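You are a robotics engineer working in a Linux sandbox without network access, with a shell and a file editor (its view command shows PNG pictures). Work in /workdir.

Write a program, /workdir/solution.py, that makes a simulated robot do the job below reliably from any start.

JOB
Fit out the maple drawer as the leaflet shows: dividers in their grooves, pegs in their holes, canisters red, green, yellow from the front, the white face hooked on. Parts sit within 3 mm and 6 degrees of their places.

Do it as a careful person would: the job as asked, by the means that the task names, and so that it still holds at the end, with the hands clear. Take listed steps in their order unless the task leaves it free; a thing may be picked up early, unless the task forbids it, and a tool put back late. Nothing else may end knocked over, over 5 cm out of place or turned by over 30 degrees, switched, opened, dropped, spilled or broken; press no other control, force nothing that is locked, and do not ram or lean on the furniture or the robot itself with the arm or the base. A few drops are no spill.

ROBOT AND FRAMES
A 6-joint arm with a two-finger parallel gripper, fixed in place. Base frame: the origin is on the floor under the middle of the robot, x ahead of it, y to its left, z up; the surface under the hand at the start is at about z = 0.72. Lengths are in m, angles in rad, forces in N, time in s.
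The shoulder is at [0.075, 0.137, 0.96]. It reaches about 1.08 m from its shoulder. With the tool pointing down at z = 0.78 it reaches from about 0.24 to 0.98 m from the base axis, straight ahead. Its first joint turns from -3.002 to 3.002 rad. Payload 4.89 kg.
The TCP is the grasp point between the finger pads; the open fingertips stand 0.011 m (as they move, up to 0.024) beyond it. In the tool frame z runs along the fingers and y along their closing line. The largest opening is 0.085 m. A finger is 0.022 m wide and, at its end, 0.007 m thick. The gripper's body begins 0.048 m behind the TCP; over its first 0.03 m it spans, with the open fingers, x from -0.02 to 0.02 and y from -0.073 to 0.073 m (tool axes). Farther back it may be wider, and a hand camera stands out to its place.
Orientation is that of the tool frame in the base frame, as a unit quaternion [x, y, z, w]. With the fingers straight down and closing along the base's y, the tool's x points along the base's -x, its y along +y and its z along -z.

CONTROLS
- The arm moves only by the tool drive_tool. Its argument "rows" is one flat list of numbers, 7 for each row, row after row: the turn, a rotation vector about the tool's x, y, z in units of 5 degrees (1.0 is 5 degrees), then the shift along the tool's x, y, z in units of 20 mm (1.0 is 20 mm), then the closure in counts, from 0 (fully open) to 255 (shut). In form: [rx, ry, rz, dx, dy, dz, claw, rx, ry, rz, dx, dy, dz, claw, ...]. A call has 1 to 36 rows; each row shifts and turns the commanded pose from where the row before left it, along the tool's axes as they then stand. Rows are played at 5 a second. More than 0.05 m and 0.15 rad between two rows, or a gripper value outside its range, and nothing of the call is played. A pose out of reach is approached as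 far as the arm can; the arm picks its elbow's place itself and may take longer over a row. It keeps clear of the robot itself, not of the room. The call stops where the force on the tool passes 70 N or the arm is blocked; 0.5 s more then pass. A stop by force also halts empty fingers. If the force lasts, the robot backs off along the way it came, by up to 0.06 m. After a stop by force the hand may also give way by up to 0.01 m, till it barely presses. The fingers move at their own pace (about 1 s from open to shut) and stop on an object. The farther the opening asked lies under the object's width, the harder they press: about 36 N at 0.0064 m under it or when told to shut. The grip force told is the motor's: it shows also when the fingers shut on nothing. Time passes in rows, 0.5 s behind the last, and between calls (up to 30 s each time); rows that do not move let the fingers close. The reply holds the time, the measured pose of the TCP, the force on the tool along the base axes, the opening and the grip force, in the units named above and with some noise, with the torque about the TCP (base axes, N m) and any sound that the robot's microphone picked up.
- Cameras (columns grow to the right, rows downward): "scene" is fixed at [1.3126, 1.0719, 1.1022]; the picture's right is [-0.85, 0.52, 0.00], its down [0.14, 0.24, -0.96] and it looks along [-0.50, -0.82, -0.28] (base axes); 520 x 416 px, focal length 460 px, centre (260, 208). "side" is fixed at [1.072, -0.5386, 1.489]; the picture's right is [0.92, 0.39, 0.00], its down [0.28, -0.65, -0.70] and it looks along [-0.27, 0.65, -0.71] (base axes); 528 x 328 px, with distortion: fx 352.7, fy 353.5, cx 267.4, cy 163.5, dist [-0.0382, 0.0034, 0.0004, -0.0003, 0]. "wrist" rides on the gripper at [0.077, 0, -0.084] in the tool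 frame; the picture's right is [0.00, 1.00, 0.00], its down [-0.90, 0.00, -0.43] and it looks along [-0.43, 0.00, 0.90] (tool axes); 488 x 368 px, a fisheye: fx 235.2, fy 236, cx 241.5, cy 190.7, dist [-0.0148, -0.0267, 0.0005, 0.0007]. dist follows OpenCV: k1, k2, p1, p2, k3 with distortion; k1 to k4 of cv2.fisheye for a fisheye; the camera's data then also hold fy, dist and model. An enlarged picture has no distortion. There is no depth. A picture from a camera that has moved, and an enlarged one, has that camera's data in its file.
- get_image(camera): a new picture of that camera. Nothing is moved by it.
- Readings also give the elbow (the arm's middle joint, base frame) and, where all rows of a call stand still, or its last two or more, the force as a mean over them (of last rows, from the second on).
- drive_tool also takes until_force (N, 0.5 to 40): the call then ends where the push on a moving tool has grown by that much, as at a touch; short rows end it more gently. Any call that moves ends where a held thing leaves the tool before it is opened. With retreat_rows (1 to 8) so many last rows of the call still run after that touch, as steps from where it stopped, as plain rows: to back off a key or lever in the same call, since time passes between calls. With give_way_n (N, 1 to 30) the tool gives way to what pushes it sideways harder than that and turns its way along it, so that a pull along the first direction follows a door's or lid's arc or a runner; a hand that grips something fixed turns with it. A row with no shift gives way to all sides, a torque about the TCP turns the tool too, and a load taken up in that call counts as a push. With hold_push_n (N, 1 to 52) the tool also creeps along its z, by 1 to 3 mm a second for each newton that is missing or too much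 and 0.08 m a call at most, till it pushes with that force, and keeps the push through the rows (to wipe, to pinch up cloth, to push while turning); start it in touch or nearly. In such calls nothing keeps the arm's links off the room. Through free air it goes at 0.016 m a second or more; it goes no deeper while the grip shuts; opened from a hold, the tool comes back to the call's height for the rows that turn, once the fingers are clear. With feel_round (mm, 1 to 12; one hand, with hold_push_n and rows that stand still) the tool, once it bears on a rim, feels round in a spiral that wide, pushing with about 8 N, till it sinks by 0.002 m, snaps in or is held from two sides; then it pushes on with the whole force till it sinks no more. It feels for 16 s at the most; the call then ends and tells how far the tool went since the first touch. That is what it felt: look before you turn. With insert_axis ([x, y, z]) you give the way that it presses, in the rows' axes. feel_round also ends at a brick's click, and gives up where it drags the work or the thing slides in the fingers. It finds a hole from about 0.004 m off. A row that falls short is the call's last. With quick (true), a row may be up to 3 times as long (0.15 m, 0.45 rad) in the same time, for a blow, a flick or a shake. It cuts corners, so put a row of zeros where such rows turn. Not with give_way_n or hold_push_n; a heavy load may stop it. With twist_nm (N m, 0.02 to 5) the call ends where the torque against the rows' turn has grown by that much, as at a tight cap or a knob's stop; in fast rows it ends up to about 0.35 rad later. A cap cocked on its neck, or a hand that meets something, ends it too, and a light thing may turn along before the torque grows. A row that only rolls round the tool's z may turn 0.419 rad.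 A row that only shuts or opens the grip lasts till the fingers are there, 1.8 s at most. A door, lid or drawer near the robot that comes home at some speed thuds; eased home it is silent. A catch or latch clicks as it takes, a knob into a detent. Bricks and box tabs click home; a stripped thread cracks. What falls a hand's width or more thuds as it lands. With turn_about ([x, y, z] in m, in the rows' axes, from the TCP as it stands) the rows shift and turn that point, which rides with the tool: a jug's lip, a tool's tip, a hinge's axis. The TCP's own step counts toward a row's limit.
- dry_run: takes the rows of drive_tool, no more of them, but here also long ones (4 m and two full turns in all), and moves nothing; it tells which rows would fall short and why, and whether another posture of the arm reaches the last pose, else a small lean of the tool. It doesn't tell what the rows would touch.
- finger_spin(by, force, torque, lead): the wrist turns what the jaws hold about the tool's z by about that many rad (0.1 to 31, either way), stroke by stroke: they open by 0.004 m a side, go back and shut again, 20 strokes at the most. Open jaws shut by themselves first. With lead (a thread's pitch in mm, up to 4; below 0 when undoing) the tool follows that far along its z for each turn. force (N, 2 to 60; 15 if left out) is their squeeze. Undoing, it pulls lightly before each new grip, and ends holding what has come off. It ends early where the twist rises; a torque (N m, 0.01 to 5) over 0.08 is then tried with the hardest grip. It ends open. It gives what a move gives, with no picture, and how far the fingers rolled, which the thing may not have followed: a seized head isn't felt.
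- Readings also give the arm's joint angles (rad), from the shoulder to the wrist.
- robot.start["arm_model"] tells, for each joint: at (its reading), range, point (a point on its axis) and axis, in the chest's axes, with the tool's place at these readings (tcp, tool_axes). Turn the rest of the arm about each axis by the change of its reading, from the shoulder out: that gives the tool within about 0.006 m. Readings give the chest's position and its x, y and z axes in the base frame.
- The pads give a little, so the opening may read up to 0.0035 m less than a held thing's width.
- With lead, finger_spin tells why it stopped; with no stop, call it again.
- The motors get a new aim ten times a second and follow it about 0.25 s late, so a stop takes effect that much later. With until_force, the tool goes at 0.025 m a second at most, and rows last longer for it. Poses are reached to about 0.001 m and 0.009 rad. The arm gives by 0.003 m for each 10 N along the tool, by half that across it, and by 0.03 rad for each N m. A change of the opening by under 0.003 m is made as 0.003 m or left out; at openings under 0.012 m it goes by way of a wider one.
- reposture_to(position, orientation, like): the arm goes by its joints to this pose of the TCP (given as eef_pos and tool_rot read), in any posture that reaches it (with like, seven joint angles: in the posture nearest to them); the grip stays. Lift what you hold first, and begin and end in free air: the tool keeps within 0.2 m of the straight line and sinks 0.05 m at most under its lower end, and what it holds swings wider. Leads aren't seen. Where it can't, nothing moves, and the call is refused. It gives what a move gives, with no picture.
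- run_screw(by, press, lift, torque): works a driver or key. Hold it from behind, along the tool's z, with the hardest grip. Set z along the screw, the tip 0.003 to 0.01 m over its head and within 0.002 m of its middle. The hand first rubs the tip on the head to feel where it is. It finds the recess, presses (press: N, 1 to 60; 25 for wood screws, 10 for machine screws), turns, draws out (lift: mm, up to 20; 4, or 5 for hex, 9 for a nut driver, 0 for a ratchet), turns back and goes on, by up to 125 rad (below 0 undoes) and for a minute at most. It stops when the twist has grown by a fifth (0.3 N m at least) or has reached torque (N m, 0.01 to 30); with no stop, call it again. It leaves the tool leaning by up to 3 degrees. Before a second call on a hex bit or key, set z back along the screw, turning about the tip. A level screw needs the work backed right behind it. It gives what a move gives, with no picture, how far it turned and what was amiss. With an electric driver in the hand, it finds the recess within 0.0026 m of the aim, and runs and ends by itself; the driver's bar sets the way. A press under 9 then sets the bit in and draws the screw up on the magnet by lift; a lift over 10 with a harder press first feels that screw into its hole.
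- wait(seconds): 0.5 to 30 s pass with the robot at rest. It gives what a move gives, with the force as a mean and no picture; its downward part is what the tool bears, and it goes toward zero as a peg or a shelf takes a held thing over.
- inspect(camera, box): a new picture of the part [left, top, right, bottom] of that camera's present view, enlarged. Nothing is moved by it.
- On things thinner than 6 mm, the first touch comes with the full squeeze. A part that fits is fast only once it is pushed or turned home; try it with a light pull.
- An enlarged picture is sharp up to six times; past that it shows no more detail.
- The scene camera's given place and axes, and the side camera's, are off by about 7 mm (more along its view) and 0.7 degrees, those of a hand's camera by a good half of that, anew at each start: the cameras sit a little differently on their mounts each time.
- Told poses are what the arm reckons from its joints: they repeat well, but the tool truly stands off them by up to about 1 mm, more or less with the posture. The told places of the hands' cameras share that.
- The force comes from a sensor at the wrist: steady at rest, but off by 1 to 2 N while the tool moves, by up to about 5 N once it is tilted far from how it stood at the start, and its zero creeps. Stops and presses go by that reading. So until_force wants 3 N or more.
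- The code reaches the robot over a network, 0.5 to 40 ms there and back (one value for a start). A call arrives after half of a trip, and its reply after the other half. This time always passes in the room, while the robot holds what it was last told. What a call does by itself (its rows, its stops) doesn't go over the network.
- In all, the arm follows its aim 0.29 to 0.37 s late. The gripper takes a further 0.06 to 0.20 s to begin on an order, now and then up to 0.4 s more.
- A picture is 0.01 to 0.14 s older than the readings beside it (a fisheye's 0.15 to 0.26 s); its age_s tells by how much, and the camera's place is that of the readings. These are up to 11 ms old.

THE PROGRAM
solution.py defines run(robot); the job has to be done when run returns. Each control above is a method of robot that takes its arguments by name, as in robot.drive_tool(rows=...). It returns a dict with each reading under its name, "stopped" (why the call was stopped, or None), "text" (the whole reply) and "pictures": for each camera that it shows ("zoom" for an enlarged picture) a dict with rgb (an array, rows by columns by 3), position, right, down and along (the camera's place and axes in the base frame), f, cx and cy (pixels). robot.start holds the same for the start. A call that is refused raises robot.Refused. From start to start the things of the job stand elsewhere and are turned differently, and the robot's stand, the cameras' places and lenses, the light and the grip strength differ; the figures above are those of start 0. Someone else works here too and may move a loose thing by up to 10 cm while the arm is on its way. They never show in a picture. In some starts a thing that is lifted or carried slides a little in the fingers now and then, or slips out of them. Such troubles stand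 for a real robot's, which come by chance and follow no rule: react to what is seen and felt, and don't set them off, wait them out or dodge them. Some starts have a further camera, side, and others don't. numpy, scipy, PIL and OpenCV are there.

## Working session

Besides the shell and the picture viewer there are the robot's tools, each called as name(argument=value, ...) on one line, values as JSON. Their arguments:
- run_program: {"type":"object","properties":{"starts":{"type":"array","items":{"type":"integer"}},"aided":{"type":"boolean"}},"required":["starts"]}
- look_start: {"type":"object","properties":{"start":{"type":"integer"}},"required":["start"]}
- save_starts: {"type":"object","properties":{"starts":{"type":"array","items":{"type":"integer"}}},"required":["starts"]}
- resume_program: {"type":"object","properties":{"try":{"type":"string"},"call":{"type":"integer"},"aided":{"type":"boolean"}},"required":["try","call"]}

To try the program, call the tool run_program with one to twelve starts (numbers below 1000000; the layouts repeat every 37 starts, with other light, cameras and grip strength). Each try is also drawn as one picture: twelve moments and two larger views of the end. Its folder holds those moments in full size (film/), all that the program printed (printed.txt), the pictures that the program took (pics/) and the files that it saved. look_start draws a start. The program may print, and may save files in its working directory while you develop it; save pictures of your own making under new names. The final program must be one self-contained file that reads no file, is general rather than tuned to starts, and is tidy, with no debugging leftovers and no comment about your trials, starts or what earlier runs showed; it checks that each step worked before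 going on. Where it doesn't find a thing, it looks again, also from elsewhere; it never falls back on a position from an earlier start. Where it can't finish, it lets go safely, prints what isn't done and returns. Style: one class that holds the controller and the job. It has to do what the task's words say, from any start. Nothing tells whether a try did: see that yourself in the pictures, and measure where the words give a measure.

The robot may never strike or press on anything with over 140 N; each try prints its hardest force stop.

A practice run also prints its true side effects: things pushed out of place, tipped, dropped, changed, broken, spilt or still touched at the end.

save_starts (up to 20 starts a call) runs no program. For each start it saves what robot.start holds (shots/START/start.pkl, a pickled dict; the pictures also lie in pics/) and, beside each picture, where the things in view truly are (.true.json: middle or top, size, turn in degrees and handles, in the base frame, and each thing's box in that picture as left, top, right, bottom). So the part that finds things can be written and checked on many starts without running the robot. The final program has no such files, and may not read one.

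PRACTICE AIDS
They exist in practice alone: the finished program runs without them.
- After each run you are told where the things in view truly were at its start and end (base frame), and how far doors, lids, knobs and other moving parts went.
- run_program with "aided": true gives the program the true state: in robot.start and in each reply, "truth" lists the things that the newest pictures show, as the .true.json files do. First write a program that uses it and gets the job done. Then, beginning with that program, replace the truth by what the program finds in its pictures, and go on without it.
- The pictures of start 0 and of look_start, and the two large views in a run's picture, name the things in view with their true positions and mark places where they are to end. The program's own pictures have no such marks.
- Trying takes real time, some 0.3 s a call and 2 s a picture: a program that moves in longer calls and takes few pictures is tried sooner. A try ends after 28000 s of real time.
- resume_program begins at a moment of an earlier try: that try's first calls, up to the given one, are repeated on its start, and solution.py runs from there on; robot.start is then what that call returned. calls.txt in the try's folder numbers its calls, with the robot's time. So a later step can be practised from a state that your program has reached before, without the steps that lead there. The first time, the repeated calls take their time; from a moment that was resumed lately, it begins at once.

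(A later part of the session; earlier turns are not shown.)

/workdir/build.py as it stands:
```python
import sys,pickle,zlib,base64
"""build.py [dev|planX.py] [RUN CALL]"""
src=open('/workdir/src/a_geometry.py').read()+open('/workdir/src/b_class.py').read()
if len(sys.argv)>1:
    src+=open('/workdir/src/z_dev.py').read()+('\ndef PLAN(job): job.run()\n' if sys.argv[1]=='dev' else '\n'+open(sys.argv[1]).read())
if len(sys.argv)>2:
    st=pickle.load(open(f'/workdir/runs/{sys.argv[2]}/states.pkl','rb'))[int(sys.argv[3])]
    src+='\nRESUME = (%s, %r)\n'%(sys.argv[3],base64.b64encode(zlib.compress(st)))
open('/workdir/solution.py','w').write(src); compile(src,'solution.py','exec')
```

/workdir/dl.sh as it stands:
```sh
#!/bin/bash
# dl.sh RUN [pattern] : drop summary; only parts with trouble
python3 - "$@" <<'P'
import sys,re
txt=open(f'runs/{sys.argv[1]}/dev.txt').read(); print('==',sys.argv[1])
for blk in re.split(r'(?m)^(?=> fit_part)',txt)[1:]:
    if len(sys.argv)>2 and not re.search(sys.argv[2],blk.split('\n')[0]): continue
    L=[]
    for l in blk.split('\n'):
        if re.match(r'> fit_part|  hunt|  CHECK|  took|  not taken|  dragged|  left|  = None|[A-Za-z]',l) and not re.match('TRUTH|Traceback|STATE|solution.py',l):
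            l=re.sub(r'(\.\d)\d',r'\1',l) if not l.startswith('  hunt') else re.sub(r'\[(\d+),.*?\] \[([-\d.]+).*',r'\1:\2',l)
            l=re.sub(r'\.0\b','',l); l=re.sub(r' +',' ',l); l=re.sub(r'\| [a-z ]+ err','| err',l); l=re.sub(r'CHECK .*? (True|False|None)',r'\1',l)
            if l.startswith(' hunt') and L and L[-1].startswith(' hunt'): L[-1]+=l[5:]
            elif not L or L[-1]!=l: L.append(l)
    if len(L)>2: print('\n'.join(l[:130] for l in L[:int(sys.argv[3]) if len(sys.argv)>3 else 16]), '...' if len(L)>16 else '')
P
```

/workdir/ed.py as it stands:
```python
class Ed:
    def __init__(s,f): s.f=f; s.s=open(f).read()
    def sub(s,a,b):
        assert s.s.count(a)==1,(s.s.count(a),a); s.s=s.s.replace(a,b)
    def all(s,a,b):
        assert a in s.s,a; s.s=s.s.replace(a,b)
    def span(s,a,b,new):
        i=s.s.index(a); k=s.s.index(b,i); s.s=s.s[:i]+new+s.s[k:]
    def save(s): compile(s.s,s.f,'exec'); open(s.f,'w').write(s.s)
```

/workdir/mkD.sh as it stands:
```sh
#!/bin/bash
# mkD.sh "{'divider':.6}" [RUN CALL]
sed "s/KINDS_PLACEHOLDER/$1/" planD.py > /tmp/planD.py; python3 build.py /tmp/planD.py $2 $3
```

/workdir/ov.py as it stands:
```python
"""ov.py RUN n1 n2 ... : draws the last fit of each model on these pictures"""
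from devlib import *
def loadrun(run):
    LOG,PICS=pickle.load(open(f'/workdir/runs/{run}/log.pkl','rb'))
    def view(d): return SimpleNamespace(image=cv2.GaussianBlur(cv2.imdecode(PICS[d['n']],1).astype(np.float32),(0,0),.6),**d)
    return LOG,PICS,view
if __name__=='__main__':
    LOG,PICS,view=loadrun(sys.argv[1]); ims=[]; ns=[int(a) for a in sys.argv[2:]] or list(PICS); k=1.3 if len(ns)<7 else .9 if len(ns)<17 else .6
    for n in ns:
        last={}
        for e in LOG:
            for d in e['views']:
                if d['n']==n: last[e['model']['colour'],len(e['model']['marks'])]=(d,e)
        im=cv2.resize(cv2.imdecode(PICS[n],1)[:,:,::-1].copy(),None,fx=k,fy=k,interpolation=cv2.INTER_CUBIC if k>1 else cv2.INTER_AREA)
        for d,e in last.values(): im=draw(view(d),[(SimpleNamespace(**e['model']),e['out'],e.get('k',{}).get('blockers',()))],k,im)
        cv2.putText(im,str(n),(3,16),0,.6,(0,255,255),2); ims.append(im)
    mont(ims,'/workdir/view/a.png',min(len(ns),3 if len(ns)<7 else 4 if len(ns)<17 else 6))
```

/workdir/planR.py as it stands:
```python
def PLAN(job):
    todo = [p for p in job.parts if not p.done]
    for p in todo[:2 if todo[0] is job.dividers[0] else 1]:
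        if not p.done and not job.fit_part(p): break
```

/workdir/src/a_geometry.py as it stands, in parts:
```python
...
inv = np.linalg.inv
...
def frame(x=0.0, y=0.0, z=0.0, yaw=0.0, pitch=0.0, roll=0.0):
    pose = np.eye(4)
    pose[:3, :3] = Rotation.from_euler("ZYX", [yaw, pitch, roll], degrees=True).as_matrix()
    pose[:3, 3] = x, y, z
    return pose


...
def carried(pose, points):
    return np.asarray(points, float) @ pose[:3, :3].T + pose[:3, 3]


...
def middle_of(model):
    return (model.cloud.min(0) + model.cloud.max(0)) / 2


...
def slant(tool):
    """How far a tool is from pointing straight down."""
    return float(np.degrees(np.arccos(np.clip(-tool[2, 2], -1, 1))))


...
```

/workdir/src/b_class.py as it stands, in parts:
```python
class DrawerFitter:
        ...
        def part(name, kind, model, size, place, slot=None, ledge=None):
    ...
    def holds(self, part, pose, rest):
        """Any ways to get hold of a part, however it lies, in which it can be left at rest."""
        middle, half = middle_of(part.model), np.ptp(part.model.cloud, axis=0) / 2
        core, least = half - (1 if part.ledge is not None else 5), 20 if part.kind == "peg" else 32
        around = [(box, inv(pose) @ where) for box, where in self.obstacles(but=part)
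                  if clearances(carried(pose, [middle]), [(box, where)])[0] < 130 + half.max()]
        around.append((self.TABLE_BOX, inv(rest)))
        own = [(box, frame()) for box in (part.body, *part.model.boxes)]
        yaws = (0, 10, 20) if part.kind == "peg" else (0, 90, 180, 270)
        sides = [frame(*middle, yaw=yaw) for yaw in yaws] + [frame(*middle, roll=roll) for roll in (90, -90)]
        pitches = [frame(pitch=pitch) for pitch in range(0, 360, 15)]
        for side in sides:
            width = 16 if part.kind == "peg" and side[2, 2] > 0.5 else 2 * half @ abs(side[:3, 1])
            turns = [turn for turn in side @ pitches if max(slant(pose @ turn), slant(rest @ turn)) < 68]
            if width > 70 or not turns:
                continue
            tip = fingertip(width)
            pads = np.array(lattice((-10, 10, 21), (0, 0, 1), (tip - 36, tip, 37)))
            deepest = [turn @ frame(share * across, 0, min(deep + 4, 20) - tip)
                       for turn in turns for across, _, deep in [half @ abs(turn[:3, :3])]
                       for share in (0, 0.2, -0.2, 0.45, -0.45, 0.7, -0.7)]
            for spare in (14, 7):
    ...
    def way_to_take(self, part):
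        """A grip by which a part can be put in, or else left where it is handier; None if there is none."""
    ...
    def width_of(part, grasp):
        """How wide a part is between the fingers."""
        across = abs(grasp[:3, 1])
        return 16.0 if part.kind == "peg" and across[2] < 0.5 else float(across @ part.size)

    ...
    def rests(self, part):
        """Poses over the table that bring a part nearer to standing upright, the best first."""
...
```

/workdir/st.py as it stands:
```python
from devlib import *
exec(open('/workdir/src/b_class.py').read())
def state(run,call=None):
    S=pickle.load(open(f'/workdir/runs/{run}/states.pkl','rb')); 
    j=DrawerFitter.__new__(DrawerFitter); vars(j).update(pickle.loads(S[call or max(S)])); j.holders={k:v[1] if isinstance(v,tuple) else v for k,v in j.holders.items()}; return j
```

```bash
cd /workdir; ./dl.sh 032_start92 "peg 6" 40; awk '/fit_part peg 6/,/fit_part red/' runs/032_start92/dev.txt | grep -v "^    " | grep -E "flip|drag|until_force|STATE|took|left" | cut -c1-190 | head -70; grep -m1 "  drawer" runs/032_start92/dev.txt; cat t21.py | head -30
```

```text
== 032_start92
> fit_part peg 6 t378
 took cost 0 open 32 slant 0 grip (0 0 63|0 0 0) rest False
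peg 6: the peg 6 slipped out of the fingers
 hunt 250:0.9 258:0.79
 dragged (568.8 -12.2 759.8|174.4 0 180) [-30. -17.]
 hunt 273:0.86 281:0.91
 dragged (557.8 -21 759.5|173.2 0 180) [-15. 0.]
 hunt 295:0.86 303:0.88
 dragged (559.9 -20.1 760|173.4 0 180) [-14. -4.]
 hunt 317:0.88 325:0.67
 dragged (562.4 -21 760.2|173.3 0 180) [-13. -7.]
 hunt 339:0.9 347:0.71
 dragged (555.9 -25.4 759.5|172.7 0 -180) [-14. -4.]
 hunt 361:0.89 369:0.92
 took cost 50 open 30 slant 31 grip (21.7 0 44.7|0 60 0) rest (0 0 0|0 0 0)
 left (543.5 -68.7 720|-82.1 0 0)
 took cost 0 open 32 slant 0 grip (0 0 63|0 0 0) rest False ...
  #244 t384.5 7r until_force=5 [ 582.6 -300.8  786.9] F [0.2, -0.4, -0.3] T [0.07, 0.01, 0.02] w32.3 
  took cost 0 open 32 slant 0 grip (0.00 0.00 63.00|0.00 0.00 0.00) rest False
  #247 t389.3 19r [570.8  34.2 856.2] F [-0.1, 0.2, 0.2] T [-0.01, -0.01, 0.02] w0.0 stopped in row 9: the held thing left the tool; the commanded pose is 
STATE 247
  flip q0.64 (574.35 -50.46 727.37|-172.18 -21.59 91.01)
STATE 264
> drag peg 6 t418
  #266 t454.5 14r until_force=3 [569.4 -12.4 759.3] F [-0.3, -0.4, 1.3] T [0.09, -0.02, 0.02] w0.0 stopped in row 11: the force on the tool changed by as much as was ask
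  #268 t457.5 6r until_force=15 [553.5 -19.7 759.6] F [-0.63, 3.71, 8.42] T [0.17, -0.04, 0.04] w0.0 
  #269 t459.3 6r until_force=15 [539.1 -30.3 756.9] F [-0.01, -0.01, -0.24] T [-0.01, 0.03, 0.01] w0.0 
  dragged (568.86 -12.26 759.83|174.40 0.00 180.00) [-30. -17.]
STATE 270
  flip q0.75 (563.20 -59.25 727.31|8.50 -21.34 -91.38)
STATE 287
> drag peg 6 t490
  #289 t504.0 14r until_force=3 [558.1 -21.1 759.2] F [-0.2, 0.3, 0.2] T [0.0, -0.02, 0.0] w0.0 stopped in row 11: the force on the tool changed by as much as was ask
  #291 t506.8 5r until_force=15 [543.2 -22.7 759.7] F [1.32, -3.74, 7.75] T [0.01, -0.01, -0.01] w0.0 
  dragged (557.83 -21.04 759.57|173.28 0.00 180.00) [-15.   0.]
STATE 292
  flip q0.76 (565.50 -58.32 727.15|-171.77 -41.86 90.18)
STATE 309
> drag peg 6 t537
  #311 t553.9 14r until_force=3 [560.4 -19.9 759.5] F [0.4, 0.1, 0.1] T [-0.01, 0.04, 0.02] w0.0 stopped in row 11: the force on the tool changed by as much as was ask
  #313 t556.9 6r until_force=15 [546.4 -23.2 759.5] F [0.13, 4.29, 8.19] T [0.04, -0.11, 0.04] w0.0 
  dragged (559.90 -20.13 760.07|173.42 0.00 180.00) [-14.  -4.]
STATE 314
  flip q0.62 (567.59 -59.27 728.17|-23.51 86.86 -121.26)
STATE 331
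> drag peg 6 t587
  #333 t605.6 14r until_force=3 [563.  -20.9 759.4] F [-0.3, 0.1, 0.9] T [0.04, -0.01, 0.02] w0.0 stopped in row 11: the force on the tool changed by as much as was ask
  #335 t608.4 5r until_force=15 [550.5 -28.4 759.1] F [0.72, 2.18, 7.39] T [0.04, 0.02, 0.02] w0.0 
  dragged (562.42 -21.03 760.23|173.34 0.00 180.00) [-13.  -7.]
STATE 336
  flip q0.75 (561.33 -63.69 727.11|6.45 57.93 -91.85)
STATE 353
> drag peg 6 t638
  #355 t656.5 14r until_force=3 [556.4 -25.4 759.3] F [-0.6, -0.5, 0.0] T [0.06, -0.06, 0.01] w0.0 stopped in row 11: the force on the tool changed by as much as was ask
  #357 t659.5 6r until_force=15 [542.3 -27.6 759.5] F [0.55, 3.35, 8.74] T [0.07, -0.03, 0.05] w0.0 
  dragged (555.95 -25.47 759.54|172.76 0.00 -180.00) [-14.  -4.]
STATE 358
  flip q0.82 (544.24 -66.56 727.64|8.18 -16.05 -91.10)
  #379 t696.9 6r until_force=5 [538.2 -22.6 748.1] F [1.3, 2.0, 0.2] T [-0.21, 0.17, -0.09] w30.0 
  took cost 50 open 30 slant 31 grip (21.76 0.00 44.77|0.00 60.00 0.00) rest (0.00 0.00 0.00|0.00 0.00 0.00)
  #383 t706.3 9r until_force=4 [546.7 -90.4 763.6] F [0.6, -2.5, 3.2] T [-0.11, -0.06, 0.0] w16.0 stopped in row 9: the force on the tool changed by as much as was aske
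  left (543.59 -68.75 720.00|-82.10 0.00 0.00)
  #389 t715.6 7r until_force=5 [543.  -69.6 781.6] F [0.3, 0.6, 0.6] T [-0.09, 0.04, 0.01] w32.3 
  took cost 0 open 32 slant 0 grip (0.00 0.00 63.00|0.00 0.00 0.00) rest False
  #400 t731.0 4r until_force=14 [651.6 203.1 791. ] F [-0.57, -1.92, 5.69] T [-0.18, -0.01, 0.0] w16.0 
STATE 403
  drawer (715.52 79.40 719.41|-0.22 -0.01 0.02) lens (-0.87 -1.04 -2.79|-0.26 -0.03 -0.11) leaflet (373.58 39.70 720.69|0.96 0.00 0.00) mount (76.15 0.00 -84.35|90.07 0.03 -25.46)
"""t21.py RUN:n ... : pictures of hunts with the found box"""
from st import *
from ov import loadrun
from t18 import wire
import functools
loadrun=functools.lru_cache(None)(loadrun)
def case(arg):
    run,n=arg.split(':'); run=run if '_' in run else '023_start'+run; n=int(n)
    LOG,PICS,view=loadrun(run); S=pickle.load(open(f'runs/{run}/states.pkl','rb'))
    e=[e for e in LOG if e['kind']=='hunt' and e['views'][0]['n']==n][0]
    k=max(k for k in S if k<n); j=state(run,k)
    import re
    name=re.findall(r'> find_strayed (.*) t\d+',open(f'runs/{run}/dev.txt').read().split('STATE %d\n'%k)[-1])[0]
    return j,[p for p in j.parts if p.name==name][0],e,[view(d) for d in e['views']]
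if __name__=='__main__':
  ims=[]
  for arg in sys.argv[1:]:
    j,p,e,vs=case(arg)
    for v in (vs[1],vs[2],vs[0])[:3 if len(sys.argv)<8 else 2]:
        im=(255*(v.image/255)**.7).astype(np.uint8)[:,:,::-1].copy(); wire(im,v,p.body,e['out'],(0,255,0))
        cv2.putText(im,arg,(3,20),0,.7,(0,255,255),2); ims.append(cv2.resize(im,(320,320),interpolation=cv2.INTER_AREA))
  mont(ims,'view/a.png',6)
```

```bash
cd /workdir; export OMP_NUM_THREADS=1 OPENBLAS_NUM_THREADS=1; cat st.py; cat > t37.py <<'E'
from st import *
j=state('032_start92',264); p=j.pegs[5]
print(np.round(p.pose,2)); print(np.round(carried(inv(j.drawer)@p.pose,middle_of(p.model))))
for rest in j.rests(p):
    for tw in p.twins[:3]:
        H=list(j.holds(p,p.pose@tw,rest))
        print(len(H),[(round(h.cost),round(h.opening),round(slant(p.pose@tw@h.grip))) for h in H[:8]])
E
python3 t37.py
```

```text
from devlib import *
exec(open('/workdir/src/b_class.py').read())
def state(run,call=None):
    S=pickle.load(open(f'/workdir/runs/{run}/states.pkl','rb')); 
    j=DrawerFitter.__new__(DrawerFitter); vars(j).update(pickle.loads(S[call or max(S)])); j.holders={k:v[1] if isinstance(v,tuple) else v for k,v in j.holders.items()}; return j
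[[ -0.     0.99  -0.14 574.35]
 [  0.02   0.14   0.99 -50.46]
 [  1.    -0.    -0.02 727.37]
 [  0.     0.     0.     1.  ]]
[-147.  -92.    7.]
0 []
0 []
0 []
0 []
0 []
0 []
0 []
0 []
0 []
```

```bash
cd /workdir; export OMP_NUM_THREADS=1 OPENBLAS_NUM_THREADS=1; cat > /tmp/e.py <<'E'
import sys; sys.path.insert(0,'/workdir')
from ed import Ed
e=Ed('src/b_class.py')
e.sub('''        sides = [frame(*middle, yaw=yaw) for yaw in yaws] + [frame(*middle, roll=roll) for roll in (90, -90)]
''','''        sides = [frame(*middle, yaw=yaw) for yaw in yaws] + [frame(z=part.size[2] / 2, roll=roll) for roll in (90, -90)]
''')
e.sub('''            width = 16 if part.kind == "peg" and side[2, 2] > 0.5 else 2 * half @ abs(side[:3, 1])
''','''            width = self.width_of(part, side)
''')
e.save()
E
python3 /tmp/e.py; python3 t37.py; cat drops.py; cat >> t37.py <<'E'
c=j.way_to_take(p); print(c.cost,c.opening,slant(c.pose@c.grip)); print(np.round(c.rest,2)); print(np.round(c.grip,2))
E
python3 t37.py | tail -9
```

```text
[[ -0.     0.99  -0.14 574.35]
 [  0.02   0.14   0.99 -50.46]
 [  1.    -0.    -0.02 727.37]
 [  0.     0.     0.     1.  ]]
[-147.  -92.    7.]
0 []
0 []
0 []
0 []
0 []
0 []
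0 []
0 []
0 []
"""drops.py gen N | run KIND [ids]"""
from mock import *
from multiprocessing import Pool
def one(seed):
    rnd=np.random.default_rng(seed); i=int(rnd.integers(37)); kind=('divider','peg','canister','divider','peg','canister','face')[seed%7]
    k=int(rnd.choice([n for n,p in enumerate(fresh(0).parts) if p.kind==kind])); j=fresh(i,k); p=j.parts[k]; j.watch=W=[]
    quiet(j,j.fit_part,p)
    if not W: return None
    n=int(rnd.integers(len(W))); a,b,g=W[n]; s=rnd.random(); tool=between(a,b,10)[int(s*10)]; pose=tool@inv(g); leaflet=j.leaflet
    j=fresh(i,k); j.leaflet=leaflet; p=j.parts[k]; v=(b-a)[:3,3]*5*.8
    P=phys.settle(p,pose@twist(np.r_[0,0,0,rnd.normal(0,.03,3)]),j.true_obstacles(p),v+rnd.normal(0,15,3),rnd.normal(0,.8,3))
    return dict(id=seed,i=i,k=k,kind=kind,row=n,rows=len(W),tool=b,pose=P,leaflet=leaflet,start=p.pose,fell=pose)
def prepare(c):
    j=fresh(c['i'],c['k']); p=j.parts[c['k']]; j.leaflet=c['leaflet']; j.truth[p.name]=c['pose']; p.trail=[p.pose,c['fell']]; p.pose=p.slot=None; j.aim=j.tool=shifted(c['tool'],z=0); j.opening=0; j.claw=255
    if j.room(j.aim,j.hand(),j.true_obstacles(None))<0: j.aim=j.tool=j.drawer@frame(-20,0,260)@DOWN
    return j,p
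def where(j,p,P):
    L=inv(j.drawer)@P; c=carried(L,(0,0,p.size[2]/2)); return '%s (%.0f %.0f %.0f) ax(%.2f %.2f %.2f)'%(p.name,*c,*L[2,:3])
import os; LIMIT=int(os.environ.get('LIMIT',40))
def trial(c):
    j,p=prepare(c); j.checking=True; t=time.process_time()
    import signal
    def late(*a): raise TimeoutError
    signal.signal(signal.SIGALRM,late); signal.alarm(LIMIT)
    try: ok=quiet(j,j.fit_part,p)
    except TimeoutError: ok=False; j.say('TIMEOUT',[f.name for f in traceback.extract_tb(sys.exc_info()[2])][3:9])
    except Exception: ok=False; j.say(traceback.format_exc()[-400:])
    signal.alarm(0)
    return c['id'],ok,j.worst,j.notes,time.process_time()-t,where(j,p,c['pose']),c['row'],c['rows']
CASES=lambda:{c['id']:c for c in pickle.load(open('/workdir/cases.pkl','rb'))}
if __name__=='__main__':
    if sys.argv[1]=='gen':
        with Pool(2) as P: pickle.dump([c for c in P.map(one,range(int(sys.argv[2])),1) if c],open('cases.pkl','wb'))
    else:
        C=[c for c in CASES().values() if (c['id'] in map(int,sys.argv[2:]) if sys.argv[1]=='ids' else c['kind'] in sys.argv[1])]; res=[]
        if sys.argv[1]!='ids' and len(sys.argv)>2: C=C[:int(sys.argv[2])]
        with Pool(2) as P:
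            for r in P.imap_unordered(trial,C):
                res.append(r)
                if not r[1] or r[2][0]<-3 or len(r[3])>5 or r[4]>90 or sys.argv[1]=='ids': print(r[0],'ok' if r[1] else 'FAIL',r[5],'row %d/%d'%r[6:],'worst %.0f %s'%r[2],'|'.join(r[3])[:230],'%.0fs'%r[4],flush=True)
        print('ok %d of %d'%(sum(r[1] for r in res),len(res)),'mean %.0fs'%np.mean([r[4] for r in res]),'FAILED:',*[r[0] for r in res if not r[1]])
28.332069644527152 80.0 0.9398024945758965
[[  0.   0.   1. -33.]
 [  0.   1.   0.   0.]
 [ -1.   0.   0.   8.]
 [  0.   0.   0.   1.]]
[[  0.     0.     1.   -13.15]
 [  1.     0.    -0.    -3.56]
 [ -0.     1.     0.    33.  ]
 [  0.     0.     0.     1.  ]]
```

```bash
cd /workdir; export OMP_NUM_THREADS=1 OPENBLAS_NUM_THREADS=1; time timeout 560 python3 drops.py peg 120 2>&1 | tail -25 | cut -c1-260; python3 build.py planR.py 032_start92 264
```

```text
4 FAIL peg 6 (-15 138 28) ax(-0.73 -0.69 -0.00) row 18/21 worst 32 look ! there is no way to grip the peg 6 12s
22 ok peg 3 (-135 90 8) ax(-0.39 -0.92 0.00) row 13/21 worst 6 put drag [-14.  -4.]|hold c28 s0 o80|set [-281. -427.    8.] up0.0|hold c35 s30 o30|set [-301. -447.   33.] up1.0|take c0 s0 o32 12s
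64 FAIL peg 6 (-41 141 28) ax(0.51 -0.86 -0.00) row 17/20 worst 47 look ! there is no way to grip the peg 6 7s
71 ok peg 2 (-133 88 8) ax(-0.47 -0.88 -0.00) row 10/22 worst -3 set drag [ 0. 70.]|hold c28 s0 o80|set [-285.  385.    8.] up0.0|hold c35 s30 o30|set [-345.  365.   33.] up1.0|take c26 s0 o32 22s
120 ok peg 6 (-148 -251 18) ax(0.73 -0.58 -0.36) row 5/23 worst -1000 take hold c26 s6 o30|set [-289. -278.    8.] up0.0|hold c87 s60 o30|set [-269. -298.   33.] up1.0|take c3 s0 o32 6s
141 ok peg 5 (-135 111 8) ax(0.98 -0.18 0.00) row 14/19 worst 4 set drag [-13.   7.]|hold c28 s0 o80|set [-222.  272.    8.] up0.0|hold c36 s30 o30|set [-222.  252.   33.] up1.0|take c4 s0 o32 10s
165 FAIL peg 3 (43 49 28) ax(0.40 -0.92 -0.00) row 18/21 worst 42 look ! there is no way to grip the peg 3 6s
193 ok peg 4 (19 115 28) ax(0.93 0.37 0.00) row 17/21 worst 6 set drag [ -0. -15.]|hold c6 s0 o23|set [-283.  275.    8.] up0.0|hold c34 s30 o30|set [-323.  255.   33.] up1.0|take c38 s0 o32 13s
204 FAIL peg 4 (46 141 28) ax(0.95 0.30 -0.00) row 17/20 worst 45 look ! there is no way to grip the peg 4 6s
218 FAIL peg 6 (-23 142 28) ax(0.27 0.96 -0.00) row 19/22 worst 47 look ! there is no way to grip the peg 6 8s
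197 FAIL peg 6 (-86 133 52) ax(-0.07 -0.30 0.95) row 16/20 worst 14 drag drag [13. -8.]|drag [14. -4.]|drag [  7. -13.]|TIMEOUT ['fit_part', 'work_on', 'way_to_take', '<genexpr>', 'choose', 'holds'] 40s
232 FAIL peg 4 (39 134 28) ax(-0.44 0.90 -0.00) row 16/19 worst 42 look ! there is no way to grip the peg 4 7s
253 ok peg 2 (-180 -143 8) ax(0.17 0.98 0.00) row 9/23 worst -1000 take hold c8 s0 o30|set [-298. -341.    8.] up0.0|hold c34 s30 o30|set [-298. -341.   33.] up1.0|take c11 s0 o32 5s
288 ok peg 5 (-136 -109 8) ax(-0.58 -0.82 0.00) row 7/20 worst 5 set drag [ -8. -13.]|hold c78 s46 o23|set [-291. -420.    8.] up0.0|hold c45 s45 o30|set [-311. -440.   33.] up1.0|take c0 s0 o32 13s
319 ok peg 2 (49 94 28) ax(-0.36 0.93 0.00) row 16/21 worst 0 put drag [ -7. -13.]|hold c30 s15 o23|set [ -74. -277.    8.] up0.0|hold c34 s30 o30|set [ -74. -397.   33.] up1.0|take c0 s0 o32 12s
351 ok peg 4 (-130 -138 8) ax(0.06 -1.00 -0.00) row 3/18 worst -0 set drag [ -0. -15.]|hold c37 s15 o30|set [-334. -353.    8.] up0.0|hold c34 s30 o30|set [-334. -373.   33.] up1.0|take c0 s0 o32 10s
344 ok peg 5 (-132 -180 8) ax(-0.25 0.97 0.00) row 3/19 worst 1 set drag [-7. 13.]|drag [-4. 15.]|drag [-7. 13.]|hold c10 s0 o23|set [-267. -359.    8.] up0.0|hold c34 s30 o30|set [-307. -359.   33.] up1.0|take c6 s0 o32 24s
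ok 113 of 120 mean 4s FAILED: 4 64 165 204 218 197 232
real	4m23.492s
user	8m28.781s
sys	0m8.431s
```

resume_program(try="032_start92", call=264)

```text
start 92: the program ran to its end; ended at 483 s after 37 calls; force stops 0; side effects: none; picture: runs/033_start92/film.png
truly, at the start (base frame, m): long notched divider middle [0.79, -0.215, 0.748], turned 101.0 degrees; long plain divider middle [0.782, -0.176, 0.748], turned 101.0 degrees; long plain divider middle [0.798, -0.254, 0.748], turned 101.0 degrees; short notched divider middle [0.813, -0.333, 0.748], turned 101.0 degrees; short notched divider middle [0.805, -0.294, 0.748], turned 101.0 degrees; walnut cup peg middle [0.583, -0.301, 0.759], turned 86.0 degrees; walnut cup peg middle [0.535, -0.298, 0.759], turned 86.0 degrees; walnut cup peg middle [0.587, -0.247, 0.759], turned 86.0 degrees; walnut cup peg middle [0.539, -0.243, 0.759], turned 86.0 degrees; walnut cup peg middle [0.591, -0.192, 0.759], turned 86.0 degrees; walnut cup peg middle [0.543, -0.188, 0.759], turned 86.0 degrees; red canister middle [0.723, 0.454, 0.754], turned 137.0 degrees; green canister middle [0.614, 0.485, 0.754], turned -146.0 degrees; yellow canister middle [0.836, 0.493, 0.754], turned 136.0 degrees; white drawer face middle [0.732, 0.325, 0.771], turned 174.0 degrees; white tube bulb middle [0.595, -0.56, 0.775], turned 90.0 degrees
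truly, at the end (base frame, m): long notched divider middle [0.716, -0.012, 0.75], turned 90.0 degrees; long plain divider middle [0.716, 0.054, 0.75], turned 90.0 degrees; long plain divider middle [0.716, 0.117, 0.75], turned 90.0 degrees; short notched divider middle [0.75, -0.013, 0.75], turned 180.0 degrees; short notched divider middle [0.682, -0.012, 0.75], turned 180.0 degrees; walnut cup peg middle [0.653, 0.204, 0.763], turned 101.0 degrees; walnut cup peg middle [0.716, 0.15, 0.763], turned 121.0 degrees; walnut cup peg middle [0.653, 0.15, 0.763], turned 121.0 degrees; walnut cup peg middle [0.778, 0.203, 0.763], turned 121.0 degrees; walnut cup peg middle [0.716, 0.203, 0.763], turned 122.0 degrees; walnut cup peg middle [0.777, 0.15, 0.763], turned 121.0 degrees; red canister middle [0.723, 0.454, 0.754], turned 137.0 degrees; green canister middle [0.614, 0.485, 0.754], turned -146.0 degrees; yellow canister middle [0.836, 0.493, 0.754], turned 136.0 degrees; white drawer face middle [0.732, 0.325, 0.771], turned 174.0 degrees; maple drawer box middle [0.715, 0.08, 0.759], turned 90.0 degrees
solution.py:1977: UserWarning: Gimbal lock detected. Setting third angle to zero since it is not possible to uniquely determine all angles.
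  self.take(part, choice)
solution.py:1969: UserWarning: Gimbal lock detected. Setting third angle to zero since it is not possible to uniquely determine all angles.
  self.set_down(held, self.rest)

END t483 real 79 done xxxxxxxxxxx----
```

```bash
cd /workdir; export OMP_NUM_THREADS=1 OPENBLAS_NUM_THREADS=1; ./mkD.sh "{'divider':.6,'peg':.25,'canister':.7,'face':.6}"; ls runs | tail -50 | tr '\n' ' '
```

```text
025_start54 026_start43 026_start45 026_start47 026_start49 026_start52 026_start54 027_start32 027_start33 027_start35 027_start36 027_start55 027_start56 027_start57 027_start58 027_start59 027_start60 027_start61 027_start62 028_start32 028_start36 028_start57 028_start62 029_start57 030_start32 030_start36 030_start62 030_start72 030_start74 030_start75 030_start76 030_start77 030_start78 030_start79 030_start80 030_start81 031_start79 032_start82 032_start83 032_start84 032_start85 032_start86 032_start87 032_start88 032_start89 032_start90 032_start91 032_start92 032_start93 033_start92 
```

run_program(starts=[40,44,48,53,57,60], aided=true)

```text
start 40: the program ran to its end; ended at 2499 s after 1297 calls; force stops 0; side effects: none; picture: runs/034_start40/film.png
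truly, at the start (base frame, m): long notched divider middle [0.93, -0.176, 0.748], turned 96.0 degrees; long plain divider middle [0.926, -0.136, 0.748], turned 96.0 degrees; long plain divider middle [0.934, -0.215, 0.748], turned 96.0 degrees; short notched divider middle [0.943, -0.295, 0.748], turned 96.0 degrees; short notched divider middle [0.939, -0.255, 0.748], turned 96.0 degrees; walnut cup peg middle [0.701, -0.285, 0.759], turned 70.0 degrees; walnut cup peg middle [0.656, -0.269, 0.759], turned 70.0 degrees; walnut cup peg middle [0.72, -0.233, 0.759], turned 70.0 degrees; walnut cup peg middle [0.675, -0.217, 0.759], turned 70.0 degrees; walnut cup peg middle [0.739, -0.182, 0.759], turned 70.0 degrees; walnut cup peg middle [0.694, -0.165, 0.759], turned 70.0 degrees; red canister middle [0.867, 0.468, 0.754], turned 79.0 degrees; green canister middle [0.69, 0.49, 0.754], turned 107.0 degrees; yellow canister middle [0.996, 0.458, 0.754], turned -92.0 degrees; white drawer face middle [0.848, 0.316, 0.771], turned 173.0 degrees; white tube bulb middle [0.745, -0.56, 0.775], turned 90.0 degrees
truly, at the end (base frame, m): long notched divider middle [0.864, -0.013, 0.75], turned 90.0 degrees; long plain divider middle [0.864, 0.053, 0.75], turned -90.0 degrees; long plain divider middle [0.864, 0.116, 0.75], turned 90.0 degrees; short notched divider middle [0.898, -0.013, 0.75], turned 0.0 degrees; short notched divider middle [0.83, -0.013, 0.75], turned 180.0 degrees; walnut cup peg middle [0.801, 0.203, 0.763], turned 91.0 degrees; walnut cup peg middle [0.863, 0.148, 0.763], turned 90.0 degrees; walnut cup peg middle [0.801, 0.149, 0.763], turned -57.0 degrees; walnut cup peg middle [0.926, 0.148, 0.763], turned -123.0 degrees; walnut cup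 peg middle [0.863, 0.203, 0.763], turned -147.0 degrees; walnut cup peg middle [0.925, 0.203, 0.763], turned -124.0 degrees; red canister middle [0.93, 0.085, 0.762], turned 90.0 degrees; green canister middle [0.862, 0.085, 0.762], turned -90.0 degrees; yellow canister middle [0.798, 0.085, 0.762], turned -90.0 degrees; white drawer face middle [0.989, 0.08, 0.768], turned 90.0 degrees
solution.py:1977: UserWarning: Gimbal lock detected. Setting third angle to zero since it is not possible to uniquely determine all angles.
  self.take(part, choice)
solution.py:1969: UserWarning: Gimbal lock detected. Setting third angle to zero since it is not possible to uniquely determine all angles.
  self.set_down(held, self.rest)
peg 5: DROPPED
green canister: DROPPED
green canister: the green canister slipped out of the fingers
yellow canister: DROPPED
white face: DROPPED
white face: the white face did not go in

END t2499 real 3032 done xxxxxxxxxxxxxxx

start 44: the program ran to its end; ended at 1344 s after 714 calls; force stops 0; side effects: none; picture: runs/034_start44/film.png
truly, at the start (base frame, m): long notched divider middle [0.764, -0.145, 0.748], turned 69.0 degrees; long plain divider middle [0.778, -0.108, 0.748], turned 69.0 degrees; long plain divider middle [0.749, -0.183, 0.748], turned 69.0 degrees; short notched divider middle [0.721, -0.257, 0.748], turned 69.0 degrees; short notched divider middle [0.735, -0.22, 0.748], turned 69.0 degrees; walnut cup peg middle [0.572, -0.222, 0.759], turned 86.0 degrees; walnut cup peg middle [0.524, -0.218, 0.759], turned 86.0 degrees; walnut cup peg middle [0.576, -0.167, 0.759], turned 86.0 degrees; walnut cup peg middle [0.528, -0.164, 0.759], turned 86.0 degrees; walnut cup peg middle [0.58, -0.112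, 0.759], turned 86.0 degrees; walnut cup peg middle [0.533, -0.109, 0.759], turned 86.0 degrees; red canister middle [0.713, 0.539, 0.754], turned 71.0 degrees; green canister middle [0.474, 0.507, 0.754], turned -66.0 degrees; yellow canister middle [0.825, 0.514, 0.754], turned 76.0 degrees; white drawer face middle [0.722, 0.377, 0.771], turned -167.0 degrees; leaflet middle [0.374, 0.034, 0.853], turned 88.0 degrees
truly, at the end (base frame, m): long notched divider middle [0.716, 0.037, 0.75], turned 90.0 degrees; long plain divider middle [0.715, 0.103, 0.75], turned 90.0 degrees; long plain divider middle [0.716, 0.166, 0.75], turned 90.0 degrees; short notched divider middle [0.75, 0.037, 0.75], turned 180.0 degrees; short notched divider middle [0.681, 0.037, 0.75], turned 179.0 degrees; walnut cup peg middle [0.653, 0.252, 0.763], turned 123.0 degrees; walnut cup peg middle [0.716, 0.199, 0.763], turned 107.0 degrees; walnut cup peg middle [0.653, 0.199, 0.763], turned 97.0 degrees; walnut cup peg middle [0.777, 0.253, 0.763], turned 109.0 degrees; walnut cup peg middle [0.715, 0.253, 0.763], turned 123.0 degrees; walnut cup peg middle [0.777, 0.199, 0.763], turned 123.0 degrees; red canister middle [0.781, 0.136, 0.762], turned 90.0 degrees; green canister middle [0.715, 0.136, 0.762], turned -90.0 degrees; yellow canister middle [0.65, 0.136, 0.762], turned 90.0 degrees; white drawer face middle [0.841, 0.13, 0.768], turned 90.0 degrees; maple drawer box middle [0.715, 0.13, 0.759], turned 90.0 degrees
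long notched divider: DROPPED
front short divider: DROPPED
red canister: DROPPED
green canister: DROPPED
yellow canister: DROPPED
white face: DROPPED

END t1344 real 1743 done xxxxxxxxxxxxxxx

start 48: the program ran to its end; ended at 1345 s after 746 calls; force stops 0; side effects: td tin2 was dropped, not set down; td front was dropped, not set down; td tin0 was dropped, not set down; picture: runs/034_start48/film.png
truly, at the start (base frame, m): long notched divider middle [0.943, -0.215, 0.748], turned 66.0 degrees; long plain divider middle [0.959, -0.178, 0.748], turned 66.0 degrees; long plain divider middle [0.927, -0.251, 0.748], turned 66.0 degrees; short notched divider middle [0.894, -0.324, 0.748], turned 66.0 degrees; short notched divider middle [0.91, -0.288, 0.748], turned 66.0 degrees; walnut cup peg middle [0.729, -0.256, 0.759], turned 102.0 degrees; walnut cup peg middle [0.682, -0.266, 0.759], turned 102.0 degrees; walnut cup peg middle [0.717, -0.202, 0.759], turned 102.0 degrees; walnut cup peg middle [0.67, -0.213, 0.759], turned 102.0 degrees; walnut cup peg middle [0.705, -0.149, 0.759], turned 102.0 degrees; walnut cup peg middle [0.659, -0.159, 0.759], turned 102.0 degrees; red canister middle [0.875, 0.476, 0.754], turned -119.0 degrees; green canister middle [0.686, 0.479, 0.754], turned 82.0 degrees; yellow canister middle [0.987, 0.49, 0.754], turned 76.0 degrees; white drawer face middle [0.823, 0.366, 0.771], turned -178.0 degrees; leaflet middle [0.519, 0.12, 0.853], turned 91.0 degrees
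truly, at the end (base frame, m): long notched divider middle [0.863, -0.015, 0.75], turned 90.0 degrees; long plain divider middle [0.863, 0.051, 0.75], turned 90.0 degrees; long plain divider middle [0.864, 0.114, 0.75], turned 89.0 degrees; short notched divider middle [0.896, -0.016, 0.75], turned 180.0 degrees; short notched divider middle [0.828, -0.014, 0.75], turned 180.0 degrees; walnut cup peg middle [0.802, 0.201, 0.763], turned 118.0 degrees; walnut cup peg middle [0.863, 0.146, 0.763], turned 123.0 degrees; walnut cup peg middle [0.801, 0.147, 0.763], turned 123.0 degrees; walnut cup peg middle [0.926, 0.2, 0.763], turned 123.0 degrees; walnut cup peg middle [0.865, 0.2, 0.763], turned 123.0 degrees; walnut cup peg middle [0.926, 0.146, 0.763], turned 101.0 degrees; red canister middle [0.93, 0.083, 0.762], turned -91.0 degrees; green canister middle [0.864, 0.083, 0.762], turned 90.0 degrees; yellow canister middle [0.798, 0.083, 0.762], turned 89.0 degrees; white drawer face middle [0.989, 0.076, 0.768], turned 90.0 degrees
solution.py:1977: UserWarning: Gimbal lock detected. Setting third angle to zero since it is not possible to uniquely determine all angles.
  self.take(part, choice)
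solution.py:1969: UserWarning: Gimbal lock detected. Setting third angle to zero since it is not possible to uniquely determine all angles.
  self.set_down(held, self.rest)
back short divider: DROPPED
peg 3: DROPPED
peg 4: DROPPED
red canister: DROPPED
yellow canister: DROPPED
white face: DROPPED

END t1345 real 1737 done xxxxxxxxxxxxxxx

start 53: the program ran to its end; ended at 1094 s after 617 calls; force stops 0; side effects: none; picture: runs/034_start53/film.png
truly, at the start (base frame, m): long notched divider middle [0.875, -0.071, 0.748], turned 107.0 degrees; long plain divider middle [0.863, -0.033, 0.748], turned 107.0 degrees; long plain divider middle [0.886, -0.109, 0.748], turned 107.0 degrees; short notched divider middle [0.91, -0.186, 0.748], turned 107.0 degrees; short notched divider middle [0.898, -0.148, 0.748], turned 107.0 degrees; walnut cup peg middle [0.676, -0.229, 0.759], turned 68.0 degrees; walnut cup peg middle [0.632, -0.211, 0.759], turned 68.0 degrees; walnut cup peg middle [0.697, -0.178, 0.759], turned 68.0 degrees; walnut cup peg middle [0.652, -0.16, 0.759], turned 68.0 degrees; walnut cup peg middle [0.717, -0.127, 0.759], turned 68.0 degrees; walnut cup peg middle [0.673, -0.109, 0.759], turned 68.0 degrees; red canister middle [0.812, 0.569, 0.754], turned 76.0 degrees; green canister middle [0.628, 0.585, 0.754], turned 106.0 degrees; yellow canister middle [0.941, 0.588, 0.754], turned 85.0 degrees; white drawer face middle [0.769, 0.483, 0.771], turned -180.0 degrees; peg block middle [0.675, -0.169, 0.728], turned 68.0 degrees
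truly, at the end (base frame, m): long notched divider middle [0.816, 0.088, 0.75], turned 90.0 degrees; long plain divider middle [0.817, 0.153, 0.75], turned 90.0 degrees; long plain divider middle [0.816, 0.217, 0.75], turned 90.0 degrees; short notched divider middle [0.85, 0.088, 0.75], turned 0.0 degrees; short notched divider middle [0.782, 0.088, 0.75], turned 0.0 degrees; walnut cup peg middle [0.75, 0.312, 0.766], turned 55.0 degrees; walnut cup peg middle [0.816, 0.249, 0.763], turned 91.0 degrees; walnut cup peg middle [0.754, 0.24, 0.766], turned 78.0 degrees; walnut cup peg middle [0.816, 0.303, 0.763], turned 94.0 degrees; walnut cup peg middle [0.877, 0.303, 0.763], turned 176.0 degrees; walnut cup peg middle [0.878, 0.249, 0.763], turned 81.0 degrees; red canister middle [0.882, 0.187, 0.762], turned 90.0 degrees; green canister middle [0.817, 0.185, 0.762], turned 90.0 degrees; yellow canister middle [0.941, 0.588, 0.754], turned 85.0 degrees; white drawer face middle [0.769, 0.483, 0.771], turned -180.0 degrees; maple drawer box middle [0.816, 0.18, 0.759], turned 90.0 degrees
solution.py:1977: UserWarning: Gimbal lock detected. Setting third angle to zero since it is not possible to uniquely determine all angles.
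  self.take(part, choice)
solution.py:1969: UserWarning: Gimbal lock detected. Setting third angle to zero since it is not possible to uniquely determine all angles.
  self.set_down(held, self.rest)
front short divider: DROPPED
peg 1: DROPPED
peg 2: DROPPED
peg 6: DROPPED
red canister: DROPPED
green canister: DROPPED

END t1094 real 1436 done xxxxxxxxxxxxx--

start 57: the program ran to its end; ended at 1576 s after 849 calls; force stops 0; side effects: none; picture: runs/034_start57/film.png
truly, at the start (base frame, m): long notched divider middle [0.893, -0.133, 0.748], turned 87.0 degrees; long plain divider middle [0.895, -0.094, 0.748], turned 87.0 degrees; long plain divider middle [0.891, -0.173, 0.748], turned 87.0 degrees; short notched divider middle [0.888, -0.253, 0.748], turned 87.0 degrees; short notched divider middle [0.889, -0.213, 0.748], turned 87.0 degrees; walnut cup peg middle [0.738, -0.139, 0.759], turned 109.0 degrees; walnut cup peg middle [0.693, -0.155, 0.759], turned 109.0 degrees; walnut cup peg middle [0.721, -0.087, 0.759], turned 109.0 degrees; walnut cup peg middle [0.675, -0.103, 0.759], turned 109.0 degrees; walnut cup peg middle [0.703, -0.035, 0.759], turned 109.0 degrees; walnut cup peg middle [0.657, -0.051, 0.759], turned 109.0 degrees; red canister middle [0.815, 0.565, 0.754], turned 90.0 degrees; green canister middle [0.69, 0.557, 0.754], turned 40.0 degrees; yellow canister middle [0.913, 0.568, 0.754], turned 109.0 degrees; white drawer face middle [0.82, 0.411, 0.771], turned -174.0 degrees; peg block middle [0.698, -0.095, 0.728], turned 109.0 degrees
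truly, at the end (base frame, m): long notched divider middle [0.814, 0.088, 0.75], turned 90.0 degrees; long plain divider middle [0.815, 0.153, 0.75], turned 90.0 degrees; long plain divider middle [0.815, 0.216, 0.75], turned 90.0 degrees; short notched divider middle [0.848, 0.087, 0.75], turned -180.0 degrees; short notched divider middle [0.78, 0.088, 0.75], turned -180.0 degrees; walnut cup peg middle [0.754, 0.303, 0.763], turned 120.0 degrees; walnut cup peg middle [0.815, 0.249, 0.763], turned 119.0 degrees; walnut cup peg middle [0.753, 0.249, 0.763], turned 119.0 degrees; walnut cup peg middle [0.877, 0.302, 0.763], turned 83.0 degrees; walnut cup peg middle [0.815, 0.302, 0.763], turned 138.0 degrees; walnut cup peg middle [0.877, 0.249, 0.763], turned 120.0 degrees; red canister middle [0.881, 0.186, 0.762], turned 91.0 degrees; green canister middle [0.815, 0.185, 0.762], turned 90.0 degrees; yellow canister middle [0.75, 0.185, 0.762], turned 90.0 degrees; white drawer face middle [0.94, 0.174, 0.774], turned 90.0 degrees
solution.py:1977: UserWarning: Gimbal lock detected. Setting third angle to zero since it is not possible to uniquely determine all angles.
  self.take(part, choice)
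solution.py:1969: UserWarning: Gimbal lock detected. Setting third angle to zero since it is not possible to uniquely determine all angles.
  self.set_down(held, self.rest)
white face: there is no way to grip the white face
white face: there is no way to grip the white face
white face: there is no way to grip the white face
white face: there is no way to grip the white face
white face: there is no way to grip the white face
FAILED white face

END t1576 real 2091 done xxxxxxxxxxxxxx-

start 60: the program ran to its end; ended at 648 s after 367 calls; force stops 0; side effects: none; picture: runs/034_start60/film.png
truly, at the start (base frame, m): long notched divider middle [0.881, -0.199, 0.748], turned 91.0 degrees; long plain divider middle [0.88, -0.159, 0.748], turned 91.0 degrees; long plain divider middle [0.882, -0.239, 0.748], turned 91.0 degrees; short notched divider middle [0.884, -0.319, 0.748], turned 91.0 degrees; short notched divider middle [0.883, -0.279, 0.748], turned 91.0 degrees; walnut cup peg middle [0.734, -0.28, 0.759], turned 94.0 degrees; walnut cup peg middle [0.686, -0.283, 0.759], turned 94.0 degrees; walnut cup peg middle [0.73, -0.226, 0.759], turned 94.0 degrees; walnut cup peg middle [0.683, -0.229, 0.759], turned 94.0 degrees; walnut cup peg middle [0.727, -0.171, 0.759], turned 94.0 degrees; walnut cup peg middle [0.679, -0.174, 0.759], turned 94.0 degrees; red canister middle [0.804, 0.486, 0.754], turned 130.0 degrees; green canister middle [0.704, 0.492, 0.754], turned 98.0 degrees; yellow canister middle [0.911, 0.473, 0.754], turned 69.0 degrees; white drawer face middle [0.776, 0.343, 0.771], turned -168.0 degrees; leaflet middle [0.502, 0.018, 0.853], turned 97.0 degrees
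truly, at the end (base frame, m): long notched divider middle [0.816, -0.012, 0.75], turned 90.0 degrees; long plain divider middle [0.815, 0.054, 0.75], turned 90.0 degrees; long plain divider middle [0.816, 0.117, 0.75], turned 90.0 degrees; short notched divider middle [0.85, -0.012, 0.75], turned 180.0 degrees; short notched divider middle [0.782, -0.013, 0.75], turned 180.0 degrees; walnut cup peg middle [0.754, 0.204, 0.763], turned 121.0 degrees; walnut cup peg middle [0.815, 0.149, 0.763], turned 123.0 degrees; walnut cup peg middle [0.753, 0.15, 0.763], turned 121.0 degrees; walnut cup peg middle [0.877, 0.203, 0.763], turned 120.0 degrees; walnut cup peg middle [0.689, -0.072, 0.728], turned -159.0 degrees; walnut cup peg middle [0.878, 0.149, 0.763], turned 121.0 degrees; red canister middle [0.88, 0.085, 0.762], turned 90.0 degrees; green canister middle [0.704, 0.492, 0.754], turned 98.0 degrees; yellow canister middle [0.92, 0.483, 0.754], turned 49.0 degrees; white drawer face middle [0.776, 0.343, 0.771], turned -168.0 degrees; maple drawer box middle [0.815, 0.08, 0.759], turned 90.0 degrees
solution.py:1977: UserWarning: Gimbal lock detected. Setting third angle to zero since it is not possible to uniquely determine all angles.
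  self.take(part, choice)
solution.py:1969: UserWarning: Gimbal lock detected. Setting third angle to zero since it is not possible to uniquely determine all angles.
  self.set_down(held, self.rest)
peg 4: there is no way to grip the peg 4
peg 4: there is no way to grip the peg 4
peg 4: there is no way to grip the peg 4
peg 4: there is no way to grip the peg 4
FAILED peg 4
red canister: DROPPED

END t648 real 1051 done xxxxxxxx-xxx---
```

```bash
cd /workdir; ./dl.sh 034_start53 "peg|canister" 12; ./dl.sh 034_start57 "face" 30; ./dl.sh 034_start60 "peg 4" 10
```

```text
== 034_start53
> fit_part peg 1 t441
 took cost 0 open 32 slant 0 grip (0 0 63|0 0 0) rest False
peg 1: DROPPED
 hunt 256:0.99 264:0.81
 True rel [-147. -154. 9.] tilt 91 | err [ 0.3 -0.8 1.1] tilt 90
 took cost 32 open 80 slant 1 grip (-11.3 -5.5 33|-90 0 90) rest (-33 0 8|0 90 0)
 left (514 -172.6 728|50.5 90 0)
 None rel [-282. -328. 8.] tilt 90 | err [-1. -0.2 0. ] tilt 90
 took cost 56 open 30 slant 31 grip (-23.3 -4.1 45.7|10 -60 0) rest (0 0 0|0 0 0)
 left (514.9 -167.1 720|46.6 0 0)
 None rel [-302. -348. 33.] tilt 0 | err [-0. -0.2 0. ] tilt 0
 took cost 0 open 32 slant 0 grip (0 0 63|0 0 0) rest False 
> fit_part peg 2 t551
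peg 2: DROPPED
 hunt 316:0.76 324:0.78
 True rel [ -39. -194. 9.] tilt 90 | err [ 1. -1.2 1.5] tilt 90
 took cost 45 open 23 slant 20 grip (-22.7 -4 38.6|10 -90 0) rest (-33 0 8|0 90 0)
 left (791.6 -280 728|84.1 90 0)
 None rel [ -23. -426. 8.] tilt 90 | err [-0. -1.2 0. ] tilt 90
 took cost 36 open 30 slant 30 grip (20.6 0 44.1|0 60 0) rest (0 0 0|0 0 0)
 left (794.9 -267.1 720|-95.8 0 0)
 None rel [ -23. -446. 33.] tilt 0 | err [-0. 0.8 0. ] tilt 0
 took cost 0 open 32 slant 0 grip (0 0 63|0 0 0) rest False 
> fit_part peg 4 t688
 = None q0 (2.5 -1.8 0|0 0 0)
 not taken cost 0 open 32 slant 0 grip (0 0 63|0 0 0) rest False
 = None q0 (2.3 -1.7 -0|0 0 0)
 not taken cost 0 open 32 slant 0 grip (0 0 63|0 0 0) rest False
 hunt 394:0.46 402:0.48
 True rel [-165. -339. 38.] tilt 0 | err [-0.1 -0.4 -0.5] tilt 0
 took cost 0 open 32 slant 0 grip (0 0 63|0 0 0) rest False 
> fit_part peg 5 t749
 = None q0.1 (2.9 -1.5 -0|0 -0 -0)
 not taken cost 0 open 32 slant 0 grip (0 0 63|0 0 0) rest False
 = None q0.2 (2.8 -1.8 -0|0 -0 -0)
 not taken cost 0 open 32 slant 0 grip (0 0 63|0 0 0) rest False
 hunt 434:0.79 442:0.75
 True rel [-117. -368. 40.] tilt 24 | err [-0.6 -0.8 0.2] tilt 24
 took cost 8 open 32 slant 24 grip (0 0 63|0 0 0) rest False 
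> fit_part peg 6 t811
 took cost 0 open 32 slant 0 grip (0 0 63|0 0 0) rest False
peg 6: DROPPED
 hunt 475:0.87 483:0.7
 True rel [-142. -137. 8.] tilt 91 | err [-0.2 -1.7 0.9] tilt 90
 took cost 31 open 80 slant 1 grip (-11.3 -3.5 33|-90 0 90) rest (-33 0 8|0 90 0)
 left (465.9 -142.9 728|28.5 90 0)
 None rel [-322. -306. 8.] tilt 90 | err [-0. -0.2 0. ] tilt 90
 took cost 45 open 30 slant 45 grip (-19.4 0 42.1|0 -45 0) rest (0 0 0|0 0 0)
 left (474.9 -147.1 720|28.7 0 0)
 None rel [-342. -325. 33.] tilt 0 | err [ 1. -0.2 0. ] tilt 0
 took cost 0 open 32 slant 0 grip (0 0 63|0 0 0) rest False 
> fit_part red canister t924
 took cost 27 open 72 slant 20 grip (-4.1 0 72.5|0 -20 0) rest False
red canister: DROPPED
 hunt 537:0.5 545:0.5
 True rel [ 8. 227. 27.] tilt 90 | err [ 0.1 -0.2 1.9] tilt 90
 took cost 26 open 78 slant 30 grip (0 16.5 43.5|90 60 0) rest (0 0 0|0 0 0)
 left (494.9 492.8 720|-2.8 0 0)
 None rel [-320. 315. 33.] tilt 0 | err [-0. -0.2 0. ] tilt 0
 took cost 12 open 72 slant 0 grip (0 0 68.5|0 0 0) rest False 
> fit_part green canister t1020
 took cost 0 open 72 slant 0 grip (0 0 68.5|0 0 0) rest False
green canister: DROPPED
 hunt 587:0.55 595:0.46
 True rel [-45. 98. 65.] tilt 32 | err [-0. -0.7 1.9] tilt 33
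 took cost 17 open 72 slant 22 grip (-2 0 70.5|0 -10 0) rest False 
== 034_start57
> fit_part white face t1318
white face: the white face slipped out of the fingers
 hunt 732:0.05 740:0.2
 True rel [-74. 298. 44.] tilt 0 | err [-1.9 -4.4 -0.2] tilt 0
white face: DROPPED
 hunt 755:0.03 763:0.22
 True rel [-73. 299. 44.] tilt 0 | err [-1.8 -4.1 0.2] tilt 0
 took cost 3 open 40 slant 0 grip (0 0 90|0 0 0) rest False
 hunt 824:0.15 832:0.36
 True rel [167. -22. 1.] tilt 100 | err [ 40.8 -16.1 -52.5] tilt 0
white face: there is no way to grip the white face
FAILED white face 
== 034_start60
> fit_part peg 4 t438
 took cost 0 open 32 slant 0 grip (0 0 63|0 0 0) rest False
peg 4: DROPPED
 hunt 269:0.84 277:0.93
 True rel [-126. -153. 8.] tilt 92 | err [ 0.7 -0.8 -0.3] tilt 90
peg 4: there is no way to grip the peg 4
FAILED peg 4 
```

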